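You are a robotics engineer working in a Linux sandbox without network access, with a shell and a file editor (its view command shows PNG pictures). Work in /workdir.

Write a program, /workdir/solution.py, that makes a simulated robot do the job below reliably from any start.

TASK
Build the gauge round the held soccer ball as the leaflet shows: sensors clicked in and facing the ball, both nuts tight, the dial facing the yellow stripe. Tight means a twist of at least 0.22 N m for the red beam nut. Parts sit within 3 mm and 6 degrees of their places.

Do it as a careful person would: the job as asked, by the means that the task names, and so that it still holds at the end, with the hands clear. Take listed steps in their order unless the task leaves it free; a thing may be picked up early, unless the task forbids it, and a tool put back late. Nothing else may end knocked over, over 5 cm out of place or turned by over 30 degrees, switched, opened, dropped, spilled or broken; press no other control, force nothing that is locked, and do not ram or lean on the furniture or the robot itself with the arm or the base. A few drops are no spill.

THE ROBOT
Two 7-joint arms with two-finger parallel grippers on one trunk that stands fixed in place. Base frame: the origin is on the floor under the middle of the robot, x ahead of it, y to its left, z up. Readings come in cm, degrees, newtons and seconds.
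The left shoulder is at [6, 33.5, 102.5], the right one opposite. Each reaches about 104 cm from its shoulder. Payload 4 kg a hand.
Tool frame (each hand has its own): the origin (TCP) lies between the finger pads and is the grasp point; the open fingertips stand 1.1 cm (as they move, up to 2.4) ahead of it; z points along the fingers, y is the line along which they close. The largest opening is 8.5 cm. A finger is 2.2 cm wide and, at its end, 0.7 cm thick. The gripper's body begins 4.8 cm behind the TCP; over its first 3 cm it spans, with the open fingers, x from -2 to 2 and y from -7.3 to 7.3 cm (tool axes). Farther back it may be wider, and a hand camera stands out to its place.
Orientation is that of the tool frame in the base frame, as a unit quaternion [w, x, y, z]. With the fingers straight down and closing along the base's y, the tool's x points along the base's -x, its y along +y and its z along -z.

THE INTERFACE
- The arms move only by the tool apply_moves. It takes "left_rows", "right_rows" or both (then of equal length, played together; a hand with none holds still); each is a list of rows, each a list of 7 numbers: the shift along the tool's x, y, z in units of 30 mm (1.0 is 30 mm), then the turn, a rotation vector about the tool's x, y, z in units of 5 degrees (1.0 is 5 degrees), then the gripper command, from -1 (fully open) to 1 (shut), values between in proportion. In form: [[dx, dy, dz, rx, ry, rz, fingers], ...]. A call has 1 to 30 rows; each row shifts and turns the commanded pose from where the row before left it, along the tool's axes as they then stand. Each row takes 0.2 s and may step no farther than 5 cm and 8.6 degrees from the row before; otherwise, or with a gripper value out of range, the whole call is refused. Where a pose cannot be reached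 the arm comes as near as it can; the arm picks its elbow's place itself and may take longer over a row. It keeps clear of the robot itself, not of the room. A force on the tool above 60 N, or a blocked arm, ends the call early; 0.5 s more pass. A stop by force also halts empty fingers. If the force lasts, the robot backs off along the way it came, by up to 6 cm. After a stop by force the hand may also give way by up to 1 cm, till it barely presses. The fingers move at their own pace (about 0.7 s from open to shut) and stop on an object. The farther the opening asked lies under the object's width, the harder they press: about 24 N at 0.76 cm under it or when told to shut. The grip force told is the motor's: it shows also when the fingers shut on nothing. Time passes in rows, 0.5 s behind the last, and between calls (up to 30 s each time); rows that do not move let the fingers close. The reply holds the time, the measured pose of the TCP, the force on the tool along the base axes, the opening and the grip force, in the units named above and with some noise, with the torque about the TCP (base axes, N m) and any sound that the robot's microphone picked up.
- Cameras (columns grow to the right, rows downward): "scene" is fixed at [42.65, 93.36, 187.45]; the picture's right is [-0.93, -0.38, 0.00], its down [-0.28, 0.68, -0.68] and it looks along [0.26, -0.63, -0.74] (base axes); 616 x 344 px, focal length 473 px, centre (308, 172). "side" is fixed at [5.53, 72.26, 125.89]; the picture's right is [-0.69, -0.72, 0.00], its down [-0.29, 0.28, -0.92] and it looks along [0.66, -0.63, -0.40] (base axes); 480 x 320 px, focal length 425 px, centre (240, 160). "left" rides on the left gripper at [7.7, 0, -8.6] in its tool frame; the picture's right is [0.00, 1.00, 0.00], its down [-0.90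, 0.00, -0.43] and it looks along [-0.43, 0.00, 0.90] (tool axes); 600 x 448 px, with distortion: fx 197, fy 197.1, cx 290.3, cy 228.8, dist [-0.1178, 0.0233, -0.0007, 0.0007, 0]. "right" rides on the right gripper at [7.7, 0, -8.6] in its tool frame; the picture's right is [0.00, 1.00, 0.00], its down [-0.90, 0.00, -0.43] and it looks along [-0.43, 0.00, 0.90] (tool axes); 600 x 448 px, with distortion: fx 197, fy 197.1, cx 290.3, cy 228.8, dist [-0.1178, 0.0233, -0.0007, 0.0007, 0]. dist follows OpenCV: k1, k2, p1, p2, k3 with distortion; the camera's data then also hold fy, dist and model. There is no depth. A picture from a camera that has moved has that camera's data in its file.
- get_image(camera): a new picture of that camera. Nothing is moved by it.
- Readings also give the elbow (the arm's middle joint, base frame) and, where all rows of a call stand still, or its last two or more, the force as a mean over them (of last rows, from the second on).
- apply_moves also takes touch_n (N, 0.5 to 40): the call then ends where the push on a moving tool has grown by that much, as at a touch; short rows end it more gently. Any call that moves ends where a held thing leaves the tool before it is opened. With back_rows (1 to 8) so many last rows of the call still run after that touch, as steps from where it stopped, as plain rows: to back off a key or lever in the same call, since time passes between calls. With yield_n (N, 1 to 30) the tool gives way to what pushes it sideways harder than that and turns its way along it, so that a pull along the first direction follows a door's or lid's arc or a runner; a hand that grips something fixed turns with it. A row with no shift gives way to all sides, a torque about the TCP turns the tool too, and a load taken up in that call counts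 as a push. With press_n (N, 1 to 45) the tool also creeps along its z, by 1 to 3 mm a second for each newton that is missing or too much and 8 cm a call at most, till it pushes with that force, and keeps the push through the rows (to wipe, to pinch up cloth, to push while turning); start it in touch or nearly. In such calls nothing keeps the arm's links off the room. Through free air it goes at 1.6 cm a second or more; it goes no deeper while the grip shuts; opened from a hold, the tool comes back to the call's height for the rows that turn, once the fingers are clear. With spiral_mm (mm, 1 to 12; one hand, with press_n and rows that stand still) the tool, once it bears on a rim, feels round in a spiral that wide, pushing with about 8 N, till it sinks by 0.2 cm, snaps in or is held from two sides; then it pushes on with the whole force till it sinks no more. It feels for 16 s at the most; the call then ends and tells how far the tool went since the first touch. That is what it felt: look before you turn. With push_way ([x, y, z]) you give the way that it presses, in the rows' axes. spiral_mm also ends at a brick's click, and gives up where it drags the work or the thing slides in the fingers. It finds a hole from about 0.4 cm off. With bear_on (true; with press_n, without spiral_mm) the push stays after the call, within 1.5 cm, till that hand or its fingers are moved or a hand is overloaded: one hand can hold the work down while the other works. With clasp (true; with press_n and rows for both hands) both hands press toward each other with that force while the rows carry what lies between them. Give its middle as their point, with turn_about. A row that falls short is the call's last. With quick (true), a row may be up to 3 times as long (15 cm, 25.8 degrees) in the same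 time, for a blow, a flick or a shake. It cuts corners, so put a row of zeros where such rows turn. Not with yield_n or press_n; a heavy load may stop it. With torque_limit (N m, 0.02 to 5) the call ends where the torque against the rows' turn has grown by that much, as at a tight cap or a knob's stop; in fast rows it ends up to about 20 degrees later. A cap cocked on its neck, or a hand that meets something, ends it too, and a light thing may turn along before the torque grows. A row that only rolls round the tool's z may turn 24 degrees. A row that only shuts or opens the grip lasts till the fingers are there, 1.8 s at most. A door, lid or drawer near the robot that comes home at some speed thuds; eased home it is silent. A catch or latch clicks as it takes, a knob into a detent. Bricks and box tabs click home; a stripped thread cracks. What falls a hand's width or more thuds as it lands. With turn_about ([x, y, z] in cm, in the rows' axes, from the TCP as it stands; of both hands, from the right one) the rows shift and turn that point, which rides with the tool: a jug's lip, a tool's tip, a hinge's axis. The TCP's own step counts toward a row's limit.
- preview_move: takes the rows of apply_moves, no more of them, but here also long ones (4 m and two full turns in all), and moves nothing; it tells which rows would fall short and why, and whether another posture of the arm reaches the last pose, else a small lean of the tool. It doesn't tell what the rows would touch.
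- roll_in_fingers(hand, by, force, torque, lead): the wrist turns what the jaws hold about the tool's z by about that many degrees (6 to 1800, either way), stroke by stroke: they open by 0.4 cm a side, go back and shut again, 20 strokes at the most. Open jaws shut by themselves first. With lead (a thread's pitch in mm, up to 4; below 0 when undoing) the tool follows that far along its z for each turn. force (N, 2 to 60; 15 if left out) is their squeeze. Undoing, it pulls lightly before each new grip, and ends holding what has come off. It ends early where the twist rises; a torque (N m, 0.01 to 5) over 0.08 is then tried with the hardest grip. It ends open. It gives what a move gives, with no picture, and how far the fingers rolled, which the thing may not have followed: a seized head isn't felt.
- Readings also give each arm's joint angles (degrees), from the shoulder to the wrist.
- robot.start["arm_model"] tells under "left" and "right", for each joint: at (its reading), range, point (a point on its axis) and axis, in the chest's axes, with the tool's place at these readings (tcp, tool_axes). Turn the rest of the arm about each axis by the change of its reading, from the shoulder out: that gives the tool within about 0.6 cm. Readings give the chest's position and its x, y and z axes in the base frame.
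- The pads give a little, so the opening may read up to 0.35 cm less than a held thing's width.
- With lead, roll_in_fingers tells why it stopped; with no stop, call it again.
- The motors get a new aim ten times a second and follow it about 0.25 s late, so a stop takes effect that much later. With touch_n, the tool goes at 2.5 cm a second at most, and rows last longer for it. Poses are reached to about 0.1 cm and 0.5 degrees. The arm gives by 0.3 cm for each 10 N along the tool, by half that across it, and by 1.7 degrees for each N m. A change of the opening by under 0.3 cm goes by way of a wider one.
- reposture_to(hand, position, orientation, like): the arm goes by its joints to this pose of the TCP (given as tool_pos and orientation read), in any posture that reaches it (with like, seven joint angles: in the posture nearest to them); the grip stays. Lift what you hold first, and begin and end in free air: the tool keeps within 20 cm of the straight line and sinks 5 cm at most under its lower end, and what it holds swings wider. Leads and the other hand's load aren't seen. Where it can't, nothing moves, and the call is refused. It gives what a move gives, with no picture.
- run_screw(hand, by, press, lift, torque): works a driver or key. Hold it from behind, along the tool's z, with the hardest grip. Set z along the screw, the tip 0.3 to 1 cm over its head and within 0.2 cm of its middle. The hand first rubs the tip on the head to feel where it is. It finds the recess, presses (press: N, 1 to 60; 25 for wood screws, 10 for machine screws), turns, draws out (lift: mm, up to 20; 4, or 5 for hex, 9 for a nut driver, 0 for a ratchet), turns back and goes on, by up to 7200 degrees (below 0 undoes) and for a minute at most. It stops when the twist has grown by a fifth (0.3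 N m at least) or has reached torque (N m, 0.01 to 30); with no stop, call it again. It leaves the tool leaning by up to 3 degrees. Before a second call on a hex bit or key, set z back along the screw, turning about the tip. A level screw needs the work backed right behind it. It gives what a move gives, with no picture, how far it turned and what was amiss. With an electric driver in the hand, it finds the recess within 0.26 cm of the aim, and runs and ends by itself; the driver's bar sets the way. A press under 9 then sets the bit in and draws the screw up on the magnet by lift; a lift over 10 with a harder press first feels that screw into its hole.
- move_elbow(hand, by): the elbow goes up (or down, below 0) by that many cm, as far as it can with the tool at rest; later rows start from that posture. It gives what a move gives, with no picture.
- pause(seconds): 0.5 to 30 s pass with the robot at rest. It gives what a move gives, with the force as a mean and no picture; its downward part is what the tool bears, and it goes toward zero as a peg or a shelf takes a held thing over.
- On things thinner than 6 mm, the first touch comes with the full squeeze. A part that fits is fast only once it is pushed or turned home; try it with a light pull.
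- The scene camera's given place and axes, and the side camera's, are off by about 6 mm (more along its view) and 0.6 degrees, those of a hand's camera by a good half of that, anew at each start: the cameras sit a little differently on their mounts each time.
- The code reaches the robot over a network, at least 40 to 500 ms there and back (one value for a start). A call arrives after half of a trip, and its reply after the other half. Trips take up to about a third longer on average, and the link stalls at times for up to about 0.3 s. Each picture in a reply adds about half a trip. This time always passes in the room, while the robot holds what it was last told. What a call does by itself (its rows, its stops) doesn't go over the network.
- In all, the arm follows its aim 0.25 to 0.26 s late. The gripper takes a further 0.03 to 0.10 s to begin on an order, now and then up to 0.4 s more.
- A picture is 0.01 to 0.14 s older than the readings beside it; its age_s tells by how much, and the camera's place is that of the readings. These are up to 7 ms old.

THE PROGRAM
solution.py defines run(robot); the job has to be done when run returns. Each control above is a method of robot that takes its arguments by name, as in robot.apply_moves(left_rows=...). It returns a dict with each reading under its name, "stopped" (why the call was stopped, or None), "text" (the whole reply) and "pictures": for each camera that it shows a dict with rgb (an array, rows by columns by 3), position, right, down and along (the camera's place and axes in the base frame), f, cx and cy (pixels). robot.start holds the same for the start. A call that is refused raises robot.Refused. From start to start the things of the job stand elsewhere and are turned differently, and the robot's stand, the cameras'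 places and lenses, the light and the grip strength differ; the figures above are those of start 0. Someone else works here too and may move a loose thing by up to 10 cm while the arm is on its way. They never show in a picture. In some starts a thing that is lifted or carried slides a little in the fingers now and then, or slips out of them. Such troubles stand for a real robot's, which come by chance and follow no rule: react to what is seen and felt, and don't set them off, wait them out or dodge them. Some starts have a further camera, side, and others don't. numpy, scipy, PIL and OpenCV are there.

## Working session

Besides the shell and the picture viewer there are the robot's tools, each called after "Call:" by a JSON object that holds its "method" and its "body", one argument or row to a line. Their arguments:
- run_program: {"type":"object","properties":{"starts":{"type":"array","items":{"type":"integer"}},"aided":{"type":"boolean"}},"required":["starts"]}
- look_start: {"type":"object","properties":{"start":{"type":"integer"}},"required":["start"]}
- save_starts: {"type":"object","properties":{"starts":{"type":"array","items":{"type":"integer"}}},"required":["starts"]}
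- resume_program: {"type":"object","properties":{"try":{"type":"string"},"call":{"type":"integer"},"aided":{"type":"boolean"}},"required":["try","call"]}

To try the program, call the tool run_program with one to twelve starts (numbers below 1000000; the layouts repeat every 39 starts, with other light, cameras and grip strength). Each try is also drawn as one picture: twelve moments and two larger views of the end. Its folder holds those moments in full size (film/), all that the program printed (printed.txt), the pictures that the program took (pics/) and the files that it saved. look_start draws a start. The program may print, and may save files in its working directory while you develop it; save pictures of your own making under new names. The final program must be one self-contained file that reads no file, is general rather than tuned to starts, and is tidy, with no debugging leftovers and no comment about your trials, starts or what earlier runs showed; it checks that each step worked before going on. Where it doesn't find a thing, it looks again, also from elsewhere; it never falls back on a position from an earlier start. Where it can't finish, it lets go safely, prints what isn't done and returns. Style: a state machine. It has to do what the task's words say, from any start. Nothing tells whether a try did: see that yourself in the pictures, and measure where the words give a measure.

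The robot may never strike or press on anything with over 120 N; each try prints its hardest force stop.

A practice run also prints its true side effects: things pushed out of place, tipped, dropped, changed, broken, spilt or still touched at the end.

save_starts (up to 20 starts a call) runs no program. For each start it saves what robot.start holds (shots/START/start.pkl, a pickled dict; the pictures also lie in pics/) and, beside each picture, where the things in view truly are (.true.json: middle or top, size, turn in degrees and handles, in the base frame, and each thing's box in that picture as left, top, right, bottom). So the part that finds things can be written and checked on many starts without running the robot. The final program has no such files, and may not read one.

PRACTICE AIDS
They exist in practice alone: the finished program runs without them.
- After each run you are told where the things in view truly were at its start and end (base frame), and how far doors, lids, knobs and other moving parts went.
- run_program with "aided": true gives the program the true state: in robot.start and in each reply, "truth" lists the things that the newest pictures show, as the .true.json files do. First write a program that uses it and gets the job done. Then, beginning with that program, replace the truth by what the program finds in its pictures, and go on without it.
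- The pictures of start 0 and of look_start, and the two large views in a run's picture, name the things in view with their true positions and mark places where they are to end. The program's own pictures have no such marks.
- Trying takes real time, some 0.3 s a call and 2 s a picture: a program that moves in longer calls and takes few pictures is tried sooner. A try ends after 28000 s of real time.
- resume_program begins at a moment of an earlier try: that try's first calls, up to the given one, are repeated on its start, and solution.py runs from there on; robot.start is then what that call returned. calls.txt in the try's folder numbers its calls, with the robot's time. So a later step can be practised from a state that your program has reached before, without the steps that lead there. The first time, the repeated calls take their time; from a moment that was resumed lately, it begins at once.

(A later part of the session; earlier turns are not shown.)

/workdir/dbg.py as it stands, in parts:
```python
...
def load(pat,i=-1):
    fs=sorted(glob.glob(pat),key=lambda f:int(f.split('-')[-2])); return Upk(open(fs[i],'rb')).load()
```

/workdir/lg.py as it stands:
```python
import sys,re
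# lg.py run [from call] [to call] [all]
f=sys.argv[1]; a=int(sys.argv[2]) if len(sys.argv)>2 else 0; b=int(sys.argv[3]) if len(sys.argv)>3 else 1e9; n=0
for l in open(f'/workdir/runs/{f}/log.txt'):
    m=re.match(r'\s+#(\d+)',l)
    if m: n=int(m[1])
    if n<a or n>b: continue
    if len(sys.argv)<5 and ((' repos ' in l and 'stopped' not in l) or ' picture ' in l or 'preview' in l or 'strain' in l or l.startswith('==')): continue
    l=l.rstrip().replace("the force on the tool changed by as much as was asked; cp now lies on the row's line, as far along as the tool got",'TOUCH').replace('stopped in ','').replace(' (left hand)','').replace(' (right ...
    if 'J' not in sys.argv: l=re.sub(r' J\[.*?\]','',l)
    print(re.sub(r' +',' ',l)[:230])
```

View /tmp/a.png

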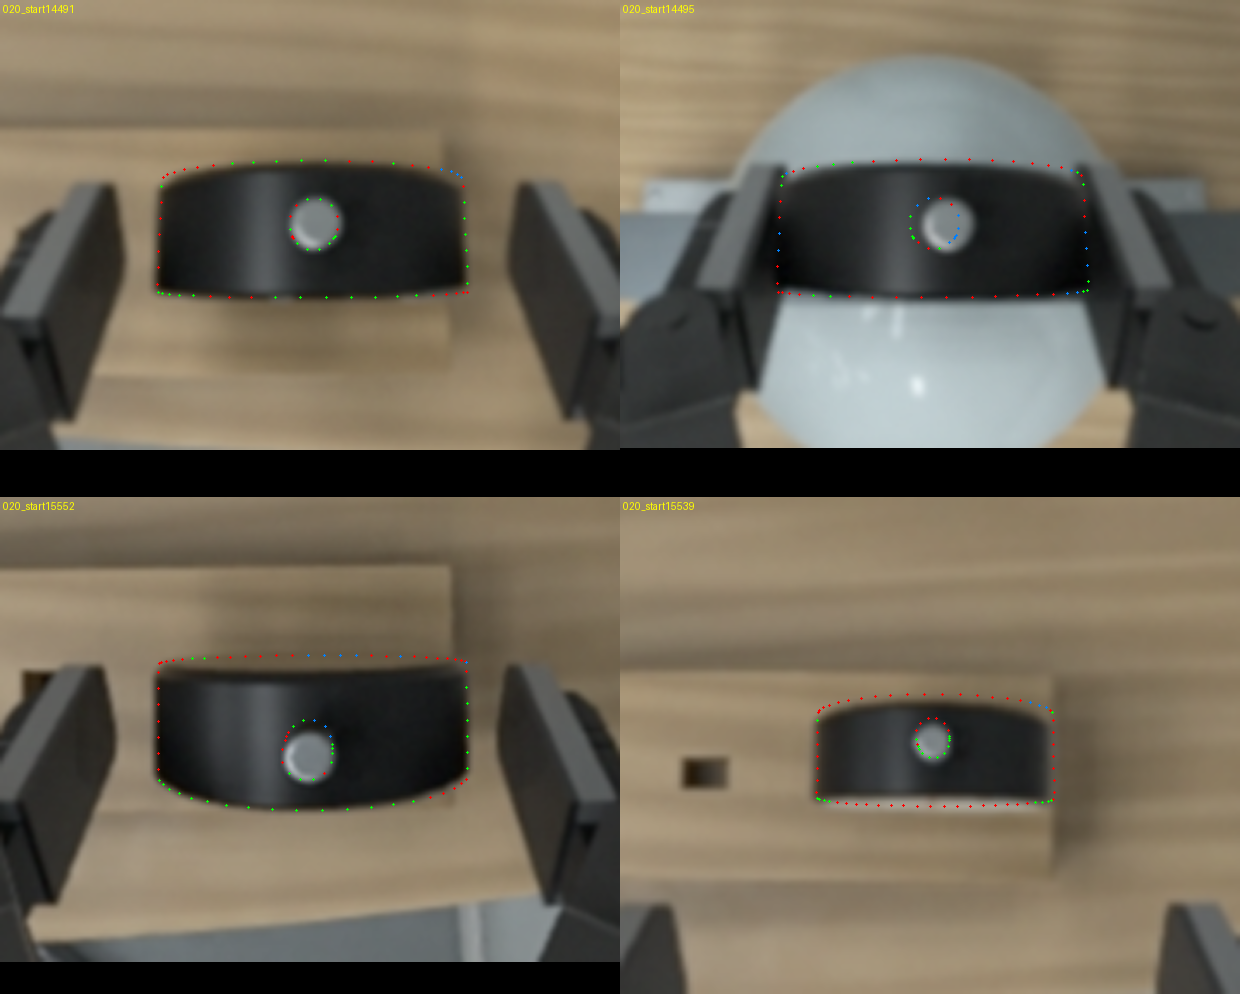

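View /workdir/runs/020_start8/film.png

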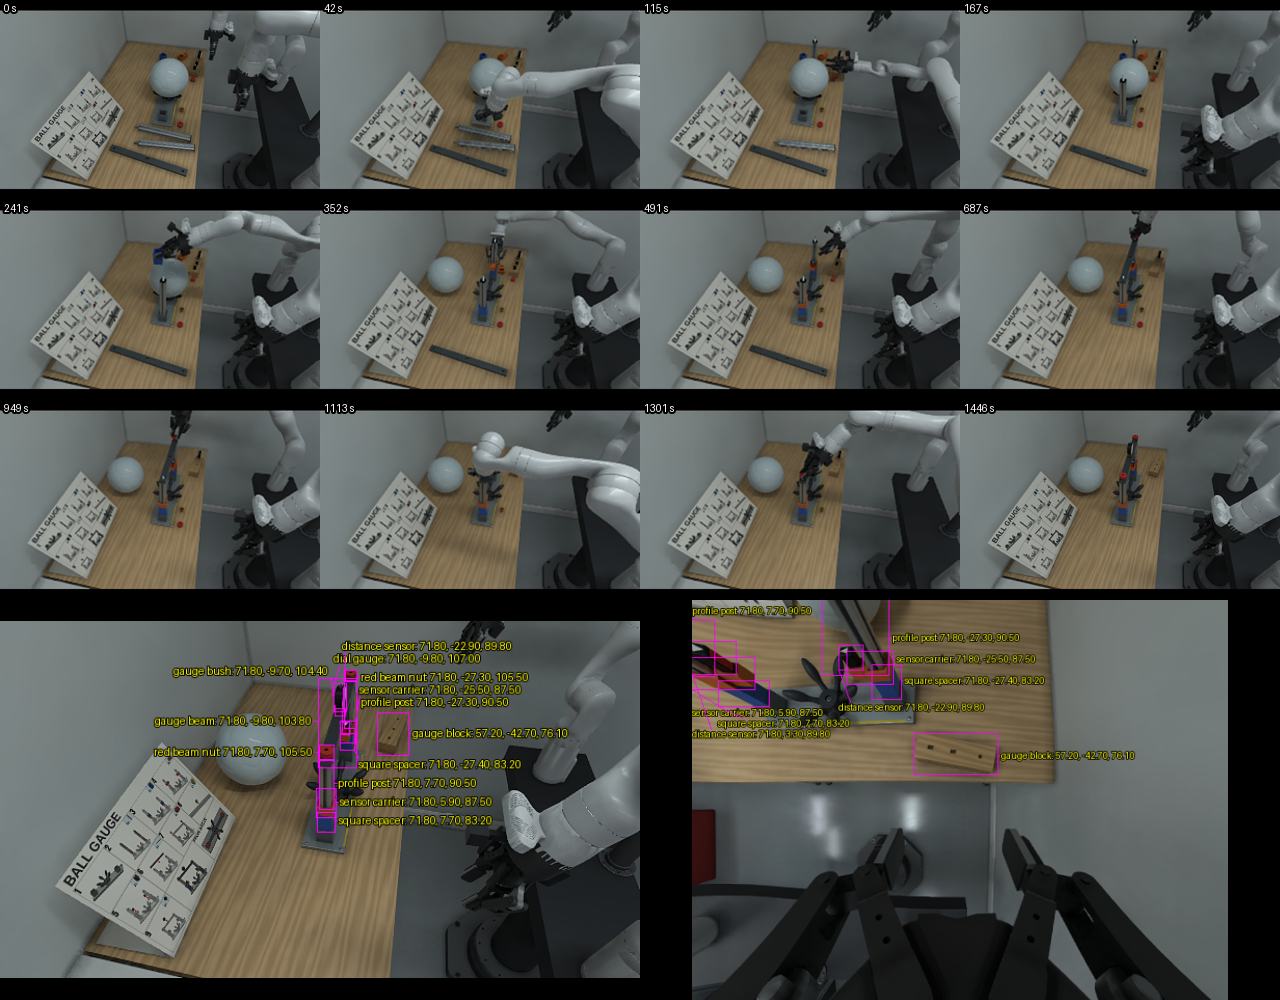

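```bash
cd /workdir && cat > ball.py <<'EOF'
import sys,glob,pickle
for run in sys.argv[1:]:
    last=None
    for f in sorted(glob.glob(f'runs/{run}/p*.pkl')):
        d=pickle.load(open(f,'rb')); t=d['truth']
        if isinstance(t,dict): t=t.get('things')
        for x in t or []:
            if 'ball' in x['name']:
                k=(tuple(x['centre']),x['yaw'],x.get('tilt'))
                if k!=last: print(run,f[-8:-4],d['tag'],k)
                last=k
EOF
python3 ball.py 020_start8 020_start9 020_start1{0,1,2,3,4,5}; grep -h "match hold" runs/020_start*/log.txt | awk '{s=$0; sub(/.*prior \[/,"",s); sub(/\]/,"",s); split(s,a," "); if (a[1]^2+a[2]^2+a[3]^2>0.35^2) print}' | cut -c1-170
```

```text
020_start8 0003 /survey ((71.8, -9.8, 90.1), 150.0, 127)
020_start8 0143 right carrier/pick ((99.4, -13.3, 85.0), -126.0, 82)
020_start9 0003 /survey ((71.8, -9.8, 90.1), 150.0, 127)
020_start9 0319 right sensor/inspect ((71.8, -9.8, 90.1), 149.0, 127)
020_start9 0346 left sensor/inspect ((71.8, -9.8, 90.1), 150.0, 128)
020_start10 0003 /survey ((71.8, -9.8, 90.1), 150.0, 127)
020_start10 0090 right spacer/approach ((71.8, -9.8, 90.1), 153.0, 127)
020_start10 0277 right sensor/look_round ((71.8, -9.8, 90.1), 152.0, 127)
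020_start11 0003 /survey ((71.8, -9.8, 90.1), 150.0, 127)
020_start11 0250 right sensor/inspect ((71.8, -9.8, 90.1), 149.0, 127)
020_start12 0003 /survey ((71.8, -9.8, 90.1), 150.0, 127)
020_start12 0097 right spacer/approach ((71.8, -9.8, 90.1), 147.0, 127)
020_start12 0258 left sensor/inspect ((71.8, -9.8, 90.1), 153.0, 130)
020_start13 0003 /survey ((71.8, -9.8, 90.1), 150.0, 127)
020_start14 0003 /survey ((71.8, -9.8, 90.1), 150.0, 127)
020_start14 0225 right sensor/inspect ((71.8, -9.8, 90.1), 149.0, 127)
020_start14 0253 left sensor/inspect ((71.8, -9.8, 90.1), 150.0, 127)
020_start15 0003 /survey ((71.8, -9.8, 90.1), 150.0, 127)
020_start15 0271 right sensor/inspect ((71.8, -9.8, 90.1), 149.0, 127)
020_start15 0299 left sensor/inspect ((71.8, -9.8, 90.1), 150.0, 128)
  match hold [0.03 0.   0.23][ 0.   0.6 -0. ] sup 0.85 n 125 sc 0.60 ERR [ 0.    0.11 -0.15] tilt 0/0 prior [ 0.    0.35 -0.09]
  match hold [ 0.01 -0.01  0.38][0. 1. 0.] sup 0.99 n 75 sc 0.37 ERR [-0.08 -0.14 -0.18] tilt 0/1 prior [-0.43 -0.15 -0.21]
  match hold [-0.02  0.    0.07][-0.  -0.3  0. ] sup 0.51 n 32 sc 0.45 ERR [ 0.8  -0.22 -1.  ] tilt 3/11 prior [ 0.79 -0.22 -0.94]
  match hold [-0.23  0.01  0.32][0.  0.4 0. ] sup 0.56 n 37 sc 0.44 ERR [ 0.84 -0.23 -1.32] tilt 3/12 prior [ 0.79 -0.22 -0.94]
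  match hold [-0.01  0.    0.04][-0.  -0.1  0. ] sup 0.51 n 32 sc 0.40 ERR [ 0.62 -0.23 -1.05] tilt 12/0 prior [ 0.62 -0.22 -1.01]
  match hold [-0.28  0.    0.32][-0.   1.1  0. ] sup 0.52 n 34 sc 0.43 ERR [ 0.59 -0.22 -1.41] tilt 12/1 prior [ 0.62 -0.22 -1.01]
  match hold [-0.68  0.    0.65][ 0.4 12.7 -0.1] sup 0.88 n 92 sc 0.67 ERR [ 0.44  0.14 -0.31] tilt 3/13 prior [-0.24  0.13  0.42]
  match hold [-0.02 -0.    0.05][ 0.  -0.3 -0. ] sup 0.92 n 97 sc 0.67 ERR [ 0.46  0.17 -0.37] tilt 3/12 prior [ 0.44  0.17 -0.32]
  match hold [-0.12 -0.04  0.19][-0.3  0.9 -0. ] sup 0.91 n 96 sc 0.68 ERR [ 0.1   0.58 -0.55] tilt 9/1 prior [ 0.07  0.47 -0.34]
  match hold [-0.37  0.02  0.26][0.2 2.4 0.1] sup 0.92 n 94 sc 0.53 ERR [-0.13  0.14 -0.05] tilt 2/2 prior [-0.27  0.15  0.37]
  match hold [0.02 0.01 0.19][-0.   0.5  0. ] sup 0.87 n 114 sc 0.59 ERR [-0.05  0.22 -0.14] tilt 0/1 prior [-0.03  0.4  -0.08]
  match hold [ 0.07 -0.    0.01][ 0.1  0.3 -0.1] sup 0.92 n 121 sc 0.48 ERR [-0.01  0.32 -0.  ] tilt 0/0 prior [-0.01  0.38 -0.06]
  match hold [0.   0.02 0.55][-0.   1.   0.2] sup 0.97 n 69 sc 0.33 ERR [-0.12 -0.22  0.59] tilt 1/1 prior [-0.65 -0.19  0.57]
  match hold [-0.31 -0.01  0.13][0.  2.3 0. ] sup 0.86 n 88 sc 0.49 ERR [-0.1  -0.14  0.02] tilt 3/2 prior [-0.15 -0.15  0.33]
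```

```bash
cd /workdir && python3 lg.py 020_start8 108 143 all J | grep -v "picture\|preview every" | cut -c1-215; ls runs/020_start8/film
```

```text
 #108 t242.0 r apply3 p[ 71.15 7.77 112.18] F[0.7 0.6 0.0] T[0.02 0.0 0.05] w4.01/27.1 J[80 61 91 69 -53 42 -12]
== left spacer/put n 108 cpu 72 mem 256
 match hold [-0.05 -0.01 0.07][ 0. -0.2 0.1] sup 0.97 n 113 sc 0.66 ERR [-0.08 0.02 -0.01] tilt 0/0 prior [-0.11 0. 0.07]
 #110 t243.2 r apply1 p[ 71.05 7.73 112.25] F[0.1 0.6 -0.2] T[0.01 0.03 0.0] w4.01/27.2 J[80 61 91 69 -53 42 -12]
 #111 t244.1 r apply1 p[ 71.12 7.77 112.22] F[0.6 -0.6 -0.5] T[0.02 0.04 -0.02] w4.01/28.0 J[80 61 91 69 -53 42 -12]
 #112 t244.9 r apply1 p[ 71.04 7.72 112.32] F[-1.2 0.1 0.0] T[0.03 0.0 -0.03] w4.01/27.3 J[80 61 91 70 -53 41 -11]
 #113 t251.6 r apply30 {touch_n: 5} p[ 71.12 7.73 101.01] F[-0.4 1.0 -0.6] T[-0.04 0.04 -0.03] w4.01/27.8 J[81 67 83 80 -59 28 -8]
 #114 t256.4 r apply30 {touch_n: 5} p[71.09 7.72 91.77] F[-3.2 0.7 0.5] T[0.02 0.16 0.03] w4.01/27.9 J[80 72 74 83 -66 18 -5] row 20: TOUCH
height 6.35
== left spacer/sink n 114 cpu 72 mem 256
 #115 t260.7 r apply22 {touch_n: 5} p[71.04 7.69 85.5 ] F[-3.2 -1.0 -0.3] T[-0.06 0.15 0.01] w4.01/27.5 J[79 76 68 84 -68 10 -5] row 18: TOUCH
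height 0.08
== left spacer/release n 115 cpu 72 mem 256
 #116 t261.9 r apply1 p[71.31 7.63 85.5 ] F[-0.68 0.19 0.06] T[-0.01 -0.01 0.01] w5.79/0.1 J[78 76 67 84 -68 9 -4]
 #117 t263.4 r apply4 p[64.3 7.59 89.45] F[0.1 0.2 -0.3] T[0.05 -0.02 0.03] w5.79/0.1 J[88 70 70 94 -66 10 -5]
== left spacer/inspect n 117 cpu 72 mem 256
 match inspect [-0.04 0.03 0.03][ 0.5 -0.5 0.3] sup 0.91 n 92 sc 0.60 ERR [-0.12 0.05 0.01] tilt 0/1
== left spacer/next_step n 118 cpu 72 mem 256
== left spacer/next_step n 118 cpu 72 mem 256
== right carrier/plan n 118 cpu 72 mem 256
plan False 0 right 8.66 0.00 p[ 69.5 -53. 76.9] yaw-43 pitch0 camdown 6.20 -> p[ 57.3 -20.2 76.8] yaw60 pitch0 camdown 6.20
== right carrier/approach n 118 cpu 79 mem 256
 #119 t271.6 r apply1 p[64.37 7.65 89.47] F[-0.36 -0.07 0.09] T[0.02 -0.01 0.01] w6.22/0.1 J[88 70 70 94 -66 10 -5]
 strain 0.27 0.60
 #121 t277.9 r apply20 p[ 69.83 -52.9 85.06] F[-0.4 -0.6 0.4] T[0.0 -0.02 0.02] w6.22/0.0 J[-8 60 27 46 -23 77 83]
 posture off [ -7. 61. 33. 47. -29. 78. 86.] [ -8. 60. 27. 46. -23. 77. 83.]
 match approach [-0.02 -0.02 -0. ][-0. 0. -0.1] sup 0.95 n 171 sc 0.73 ERR [-0.11 0.08 0.05] tilt 0/0
== right carrier/pick n 122 cpu 81 mem 256
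 #123 t282.6 r apply5 {touch_n: 6} p[ 69.38 -53.15 76.78] F[1.3 0.5 0.1] T[0.01 -0.01 0.01] w6.22/0.1 J[-8 65 27 52 -26 68 86]
 match alone [ 0.01 0. -0. ][-0. 0. 0.] sup 0.86 n 145 sc 0.67 ERR [-0.1 0.08 0.05] tilt 0/0
 match between [ 0. -0. -0.01][-0. 0. -0.] sup 0.90 n 313 sc 0.74 ERR [-0.11 0.07 0.05] tilt 0/0
 #125 t283.9 r apply1 {touch_n: 6} p[ 69.5 -53.03 76.96] F[-0.2 1.0 0.1] T[0.01 0.03 0.02] w6.22/0.1 J[-8 66 27 51 -26 68 85]
 #126 t285.7 r apply1 p[ 69.54 -53. 76.93] F[0.02 0.01 -0.24] T[-0.02 0.01 0.03] w4.4/28.1 J[-8 66 27 51 -26 68 85]
== right carrier/bring n 126 cpu 81 mem 256
 #127 t292.4 r apply30 p[ 67.44 -46.86 82.55] F[0.1 0.6 -1.5] T[0.0 0.0 -0.01] w4.4/27.5 J[6 60 47 61 -41 74 -13]
 #128 t298.2 r apply26 p[ 57.37 -20.19 81.67] F[0.5 0.1 -1.2] T[-0.01 0.03 0.01] w4.4/27.6 J[47 58 63 88 -54 69 -94]
== right carrier/put n 128 cpu 81 mem 256
 match hold [-0.07 0.01 0.08][-0. -0.5 -0.1] sup 0.89 n 132 sc 0.59 ERR [ 0.02 0.11 -0.01] tilt 1/0 prior [-0.01 0.03 0.06]
 #130 t299.4 r apply1 p[ 57.32 -20.17 81.79] F[0.4 -0.3 -0.6] T[-0.03 -0.01 0.01] w4.4/27.9 J[47 57 63 89 -54 68 -93]
 #131 t303.1 r apply19 {touch_n: 5} p[ 57.4 -20.19 76.93] F[-0.9 -0.3 0.6] T[0.0 0.03 0.0] w4.4/27.9 J[46 61 60 90 -58 64 -91] row 15: TOUCH
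height 0.05
== right carrier/release n 131 cpu 81 mem 256
 #132 t304.3 r apply1 p[ 57.4 -20.19 76.93] F[0.02 0.16 -0.23] T[0.04 -0.01 0.04] w6.19/0.1 J[46 61 60 90 -58 64 -91]
 #133 t305.9 r apply5 p[ 57.4 -20.22 84.98] F[-1.0 0.4 -0.4] T[-0.06 -0.02 0.0] w6.19/0.0 J[47 54 64 87 -51 71 -95]
== right carrier/inspect n 133 cpu 81 mem 256
 match inspect [ 0.13 0.15 -0. ][-0. -0. 0.2] sup 0.92 n 166 sc 0.72 ERR [ 0.02 0.09 -0. ] tilt 0/0
== right carrier/next_step n 134 cpu 81 mem 256
== right carrier/plan n 134 cpu 81 mem 256
plan True 0 right 4.77 1.51 p[ 57.1 -20.6 76.8] yaw60 pitch60 camup 6.20 -> p[ 71.7 -27.9 89. ] yaw90 pitch60 camup 6.20
== right carrier/approach n 134 cpu 83 mem 256
 #135 t308.9 r apply1 p[ 57.4 -20.26 84.98] F[0.01 0.05 0.0] T[-0.01 -0.02 0.02] w6.19/0.0 J[47 54 64 87 -51 71 -95]
 strain inf 2.11
 #137 t311.7 r apply3 p[ 57.28 -20.18 92.95] F[0.1 -0.5 -0.3] T[-0.01 0.0 0.02] w6.19/0.1 J[48 49 68 81 -46 80 -99]
 #138 t321.3 r repos p[ 53.99 -29.99 110.97] F[0.2 -0.1 0.0] T[-0.02 0.01 -0.02] w6.19/0.1 J[-26 18 6 103 115 -77 -62]
 #140 t324.2 r apply10 p[ 53.6 -26.83 80.82] F[-0.1 -0.7 0.7] T[0.01 0.01 0.04] w6.19/0.1 J[-27 54 0 118 92 -60 -9]
 match approach [-0.08 -0.07 -0. ][-0. -0. -0.3] sup 0.92 n 166 sc 0.73 ERR [-0.06 0.01 -0. ] tilt 0/0
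== right carrier/pick n 141 cpu 85 mem 256
 #142 t329.0 r apply5 {touch_n: 6} p[ 56.99 -20.66 76.79] F[-0.4 0.3 0.1] T[0.01 0.02 0.02] w6.19/0.2 J[-19 60 -4 115 80 -55 -5]
 match alone [ 0. 0.02 -0.01][ 0. -0. 0.1] sup 0.86 n 142 sc 0.66 ERR [-0.06 0.03 -0.01] tilt 0/0
 match between [ 0.02 0.02 -0.01][ 0. -0. 0.1] sup 0.87 n 457 sc 0.74 ERR [-0.04 0.03 -0.01] tilt 0/0
00_0s.png
01_42s.png
02_115s.png
03_167s.png
04_241s.png
05_352s.png
06_491s.png
07_687s.png
08_949s.png
09_1113s.png
10_1301s.png
11_1446s.png
```

```bash
cd /workdir; wc -l src/*.py solution.py; cat lg.py; cat sm.py; cat ball.py
```

```text
   232 src/a_geometry.py
   159 src/b_parts.py
   246 src/c_vision.py
   301 src/d_motion.py
   323 src/e_grips.py
   300 src/f_finding.py
   111 src/f_model.py
   241 src/g_arm.py
   590 src/h_job.py
  2620 solution.py
  5123 total
import sys,re
# lg.py run [from call] [to call] [all]
f=sys.argv[1]; a=int(sys.argv[2]) if len(sys.argv)>2 else 0; b=int(sys.argv[3]) if len(sys.argv)>3 else 1e9; n=0
for l in open(f'/workdir/runs/{f}/log.txt'):
    m=re.match(r'\s+#(\d+)',l)
    if m: n=int(m[1])
    if n<a or n>b: continue
    if len(sys.argv)<5 and ((' repos ' in l and 'stopped' not in l) or ' picture ' in l or 'preview' in l or 'strain' in l or l.startswith('==')): continue
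    l=l.rstrip().replace("the force on the tool changed by as much as was asked; cp now lies on the row's line, as far along as the tool got",'TOUCH').replace('stopped in ','').replace(' (left hand)','').replace(' (right hand)','').replace('; cp is now the measured one','').replace("'",'').replace(', ',' ')
    if 'J' not in sys.argv: l=re.sub(r' J\[.*?\]','',l)
    print(re.sub(r' +',' ',l)[:230])
# sm.py out run:n[:kind] ... : overlays of logged matches
import sys
from dev import *
ims=[];labs=[]
for a in sys.argv[2:]:
    run,n,*k=a.split(':'); n=int(n); v=load_view(run,n)
    K=globals()[(k[0] if k else v.d['tag'].split('/')[0].split()[-1]).upper()]
    m=pickle.load(open(f'runs/{run}/m{n:04d}.pkl','rb'))
    ims.append(show(v,K,m['pose'],size=420,pad=45)); labs.append(a+' '+v.d['tag'])
sheet(ims,min(3,len(ims)),sys.argv[1],labels=labs)
import sys,glob,pickle
for run in sys.argv[1:]:
    last=None
    for f in sorted(glob.glob(f'runs/{run}/p*.pkl')):
        d=pickle.load(open(f,'rb')); t=d['truth']
        if isinstance(t,dict): t=t.get('things')
        for x in t or []:
            if 'ball' in x['name']:
                k=(tuple(x['centre']),x['yaw'],x.get('tilt'))
                if k!=last: print(run,f[-8:-4],d['tag'],k)
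                last=k
```

```bash
cd /workdir; cat src/g_arm.py
```

```text
# --------------------------------------------------------------------------- driving an arm

GATES = np.array(list(itertools.product((38, 46, 54, 62), range(-45, 46, 15), (100, 111, 122))))    # where postures are changed


class Setback(Exception):
    """A step did not go as planned; the job takes stock and tries again."""


class NoWay(Setback):
    """An arm finds no clear way to a pose."""


class Arm:
    """One arm with its gripper and camera. aimed is the pose that the arm was last sent to."""

    def __init__(self, robot, hand, readings):
        self.robot, self.hand, self.readings = robot, hand, readings
        self.chain = Chain(robot.start, hand)
        self.lens = Lens(robot.start["pictures"][hand], self.tool)
        self.aimed, self.asked_opening = self.tool, WIDEST
        self.load = self.held = self.width = None   # the Part in the fingers, its pose in tool axes, its width there
        self.heard_snap = False

    def reading(self, name):
        return np.array(self.readings[f"{self.hand}_{name}"], float)

    @property
    def tool(self):
        w, x, y, z = self.reading("orientation")
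        pose = shift(*self.reading("tool_pos"))
        pose[:3, :3] = Rotation.from_quat([x, y, z, w]).as_matrix()
        return pose

    @property
    def posture(self):
        return self.reading("joint angles")

    @property
    def opening(self):
        return min(float(self.reading("gripper_width")), WIDEST)

    def grips(self, width):
        """Whether the fingers stand as far apart as they do on a part of this width."""
        return abs(self.opening - width + 0.1) < 0.35

    def twist(self, axis):
        """The torque on the tool about an upright axis through a point, in N m."""
        lever = (self.tool[:3, 3] - axis) / 100
        return (self.reading("wrist_torque") + np.cross(lever, self.reading("wrist_force")))[2]

    def balls(self):
        """The hand and its load as balls in tool axes."""
        if self.load is None:
            return gripper_balls(round(self.opening, 1))
        return loaded_balls(self.opening, self.load.kind, self.held)

    def bulk(self):
        """The whole arm as a few large balls in the base frame."""
        links = self.chain.links(self.chain.forward(self.posture[None])[1])[0]
        hand = np.array([[0, 0, -2, 8.5], [3, 0, -12, 9.5], [0, 0, -22, 6]])
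        return np.r_[np.c_[links, np.full(len(links), LINK_RADIUS)], np.c_[carry(self.tool, hand[:, :3]), hand[:, 3]]]

    def call(self, control, **arguments):
        """Runs one control; tells why it stopped, or None."""
        reply = getattr(self.robot, control)(**arguments)
        self.readings.update(reply)
        self.heard_snap |= "snap" in reply["text"] or "click" in reply["text"]
        LOG.call(self, control, arguments, reply)  # dev
        return reply["stopped"]

    def look(self):
        reply = self.robot.get_image(camera=self.hand)
        LOG.picture(self, reply["pictures"][self.hand], reply)  # dev
        return View(reply["pictures"][self.hand], self.lens, self.opening)

    def rows_to(self, tools, openings):
        steps = [inverse(a) @ b for a, b in zip([self.aimed, *tools], tools)]
        return {f"{self.hand}_rows": [[*(step[:3, 3] / 3).tolist(), *(rotation_vector(step) / 5).tolist(),
                                       float(np.clip(1 - 2 * opening / WIDEST, -1, 1))]
                                      for step, opening in zip(steps, openings)]}

    def can_follow(self, tools):
        """Asks the robot whether the arm reaches all along a path."""
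        corners = [tools[i] for i in sorted(set(np.linspace(0, len(tools) - 1, 30).round().astype(int)))]
        try:
            reply = self.robot.preview_move(**self.rows_to(corners, [self.asked_opening] * len(corners)))
        except self.robot.Refused:
            return False
        LOG.n += 1; LOG("  preview", reply["text"][:300])  # dev
        return "every row is in reach" in reply["text"]

    def play(self, tools, openings=None, **guards):
        """Sends the tool through poses, one row for each; tells why it stopped, or None."""
        openings = openings or [self.asked_opening] * len(tools)
        for first in range(0, len(tools), 30):
            path, self.asked_opening = tools[first:first + 30], openings[-1]
            stopped = self.call("apply_moves", **self.rows_to(path, openings[first:]), **guards)
            self.aimed = self.tool if stopped or "press_n" in guards else path[-1]
            if stopped:
                return stopped
        return None

    def glide(self, *tools, step=2.0, **guards):
        """Moves the tool in straight lines through poses."""
        return self.play(along([self.aimed, *tools], step)[1:], **guards)

    def fly(self, tools):
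        """Plays poses through free air, where nothing should stop the arm."""
        stopped = self.play(tools)
        if stopped:
            raise Setback(stopped)
        distance, angle = apart(self.aimed, self.tool)
        self.aimed = between(self.aimed, self.tool, 0.3 if distance < 0.3 and angle < 1 else 1)
        if distance > 1.5 or angle > 5:
            raise Setback(f"the {self.hand} arm fell short")

    def glide_freely(self, *tools, step=2.0):
        self.fly(along([self.aimed, *tools], step)[1:])

    def open_to(self, opening):
        return self.play([self.aimed], [opening])

    def pressing(self, force):
        """The arguments for a call that presses straight down."""
        return {"press_n": force, "push_way": (-self.aimed[2, :3]).tolist()}

    def back_out(self, room):
        """Draws the empty hand out of a tight place, straight along the clearest way."""
        self.aimed, balls = self.tool, self.balls()
        if room.tool_gaps(self.aimed[None], balls)[0] < ROOMY:
            back = -self.aimed[:3, 2]
            paths = [np.array([shift(*unit(way) * distance) @ self.aimed for distance in (1, 2.5, 4, 6, STAND_OFF)])
                     for way in (back, back + UP, UP, back - [2, 0, 0])]
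            self.glide(max(paths, key=lambda path: np.minimum(room.tool_gaps(path, balls), 0.5).sum())[-1], touch_n=10)

    def try_way(self, goal, room, onward=(), most_strain=3.0):
        """Goes to a tool pose if the arm can follow a clear way there and then onward."""
        for rows, strains in ways(self.chain, room, self.balls(), self.aimed, goal, self.posture[None], onward,
                                  self.load is not None):
            LOG("  strain", strains[0], most_strain)  # dev
            if strains[0] <= most_strain and self.can_follow([*rows, *onward]):
                DEV.predict(self, rows)  # dev
                self.fly(rows)
                DEV.compare(self)  # dev
                return True
        return False

    def swing(self, posture, cuts=3):
        """Goes straight in the joints to a posture, in shorter pieces if need be; tells whether it got there."""
        tool = self.chain.forward(posture[None])[0][0]
        x, y, z, w = Rotation.from_matrix(tool[:3, :3]).as_quat().tolist()
        try:
            stopped = self.call("reposture_to", hand=self.hand, position=tool[:3, 3].tolist(),
                                orientation=[w, x, y, z], like=posture.tolist())
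        except self.robot.Refused:
            LOG("  refused", posture)  # dev
            return cuts > 0 and self.swing((self.posture + posture) / 2, cuts - 1) and self.swing(posture, cuts - 1)
        self.aimed = self.tool
        if stopped:
            raise Setback(stopped)
        return True

    def swings(self, start, ends, room):
        """Postures through which the joints can go from one posture to the first of some others; none if not clear."""
        hub = np.array(self.robot.start["arm_model"][self.hand]["at"])
        for share, end in itertools.product((0, 0.6, 1), ends):
            middle = (start + end) / 2
            middle[:4] += share * (hub[:4] - middle[:4])
            tools, points, _ = self.chain.forward(np.r_[np.linspace(start, middle, 20), np.linspace(middle, end, 20)])
            gaps = np.minimum(room.tool_gaps(tools, self.balls()), room.gaps(self.chain.links(points), LINK_RADIUS))
            if (gaps > np.minimum(gaps[0] - 0.1 + 0.3 * np.arange(40), 2.5)).all():
                return [middle, end] if share else [end]
        return []

    def gates(self, tool, room):
        """A few poses in free air that point the tool the same way, the nearest first."""
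        poses = np.array([moved_to(tool, place) for place in GATES])
        wrists = GATES - self.chain.hand * tool[:3, 2]
        reach = np.linalg.norm(wrists - self.chain.shoulder, axis=1)
        costs = np.linalg.norm(GATES - tool[:3, 3], axis=1) + 4 * np.maximum(np.maximum(46 - reach, reach - 64), 0)
        costs += 3 * np.maximum(26 - wrists[:, 0], 0) + 20 * self.chain.rough_postures(poses)[1].min(1)
        costs[room.tool_gaps(poses, self.balls() + [0, 0, 0, 7]) < ROOMY] = np.inf
        for _ in range(4):
            if np.isfinite(costs.min()):
                yield poses[costs.argmin()]
                costs[np.linalg.norm(GATES - GATES[costs.argmin()], axis=1) < 16] = np.inf

    def retreats(self, room):
        """Rows that take the hand into free air, and the posture in which they end."""
        if room.tool_gaps(self.aimed[None], self.balls() + [0, 0, 0, 4])[0] >= ROOMY:
            yield [], self.posture
        for gate in (raised(self.aimed, 8), *self.gates(self.aimed, room), next(self.gates(moved_to(aim(0, 10), self.aimed[:3, 3]), room))):
            rows = Way(self.chain, room, self.balls(), self.aimed, gate, self.load is not None).rows()
            if rows is not None:
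                trail, strains = self.chain.trace(self.posture[None], rows, room)
                if strains[0] < 4:
                    yield rows, trail[-1, 0]

    def arrivals(self, goal, postures, room, onward):
        """Rows from free air to the goal, and the postures in which to begin them so as to end in one of those given."""
        for gate in self.gates(goal, room):
            rows = Way(self.chain, room, self.balls(), gate, goal).rows()
            if rows is not None:
                trail, strains = self.chain.trace(postures, [*rows[::-1], gate])
                starts = trail[-1, np.isfinite(strains)]
                if len(starts):
                    costs = self.chain.trace(starts, [gate, *rows, *onward], room)[1] + 0.05 * np.arange(len(starts))
                    costs += np.abs(starts - self.posture).max(1) / 300
                    yield [gate, *rows], starts[np.argsort(costs)[:(costs < costs.min() + 1).sum()]]

    def go_round(self, goal, postures, room, onward):
        """Draws back into free air, changes posture there and comes to the goal in one of the postures."""
        for rows, starts in self.arrivals(goal, postures, room, onward):
            for retreat, posture in self.retreats(room) if len(starts) else ():
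                if self.swings(posture, starts, room) and (not len(retreat) or self.can_follow(retreat)):
                    self.fly(retreat)
                    swings = self.swings(self.posture, starts, room)
                    if swings and all(map(self.swing, swings)) and self.can_follow([*rows, *onward]):
                        DEV.predict(self, rows)  # dev
                        self.fly(rows)
                        DEV.compare(self)  # dev
                        return
                    break
        raise NoWay(f"the {self.hand} arm finds no way to its next place")

    def go(self, goal, room, onward=(), postures=None, strain=0.7):
        """Goes to a tool pose, in a posture in which it can go onward, as those given can."""
        distance, angle = apart(self.aimed, goal)
        if distance < 0.3 and angle < 1 and not len(onward):
            return
        if self.reading("elbow")[1] < BENCH_RIGHT + 14:
            self.call("move_elbow", hand=self.hand, by=8)
        if self.try_way(goal, room, onward, strain + 0.6):
            return
        if postures is None:
            postures, strains = (value[0] for value in self.chain.rough_postures(goal[None]))
            postures = self.chain.follow(postures[np.argsort(strains)[:8]], goal, 5)[0]
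        self.go_round(goal, postures, room, onward)
```

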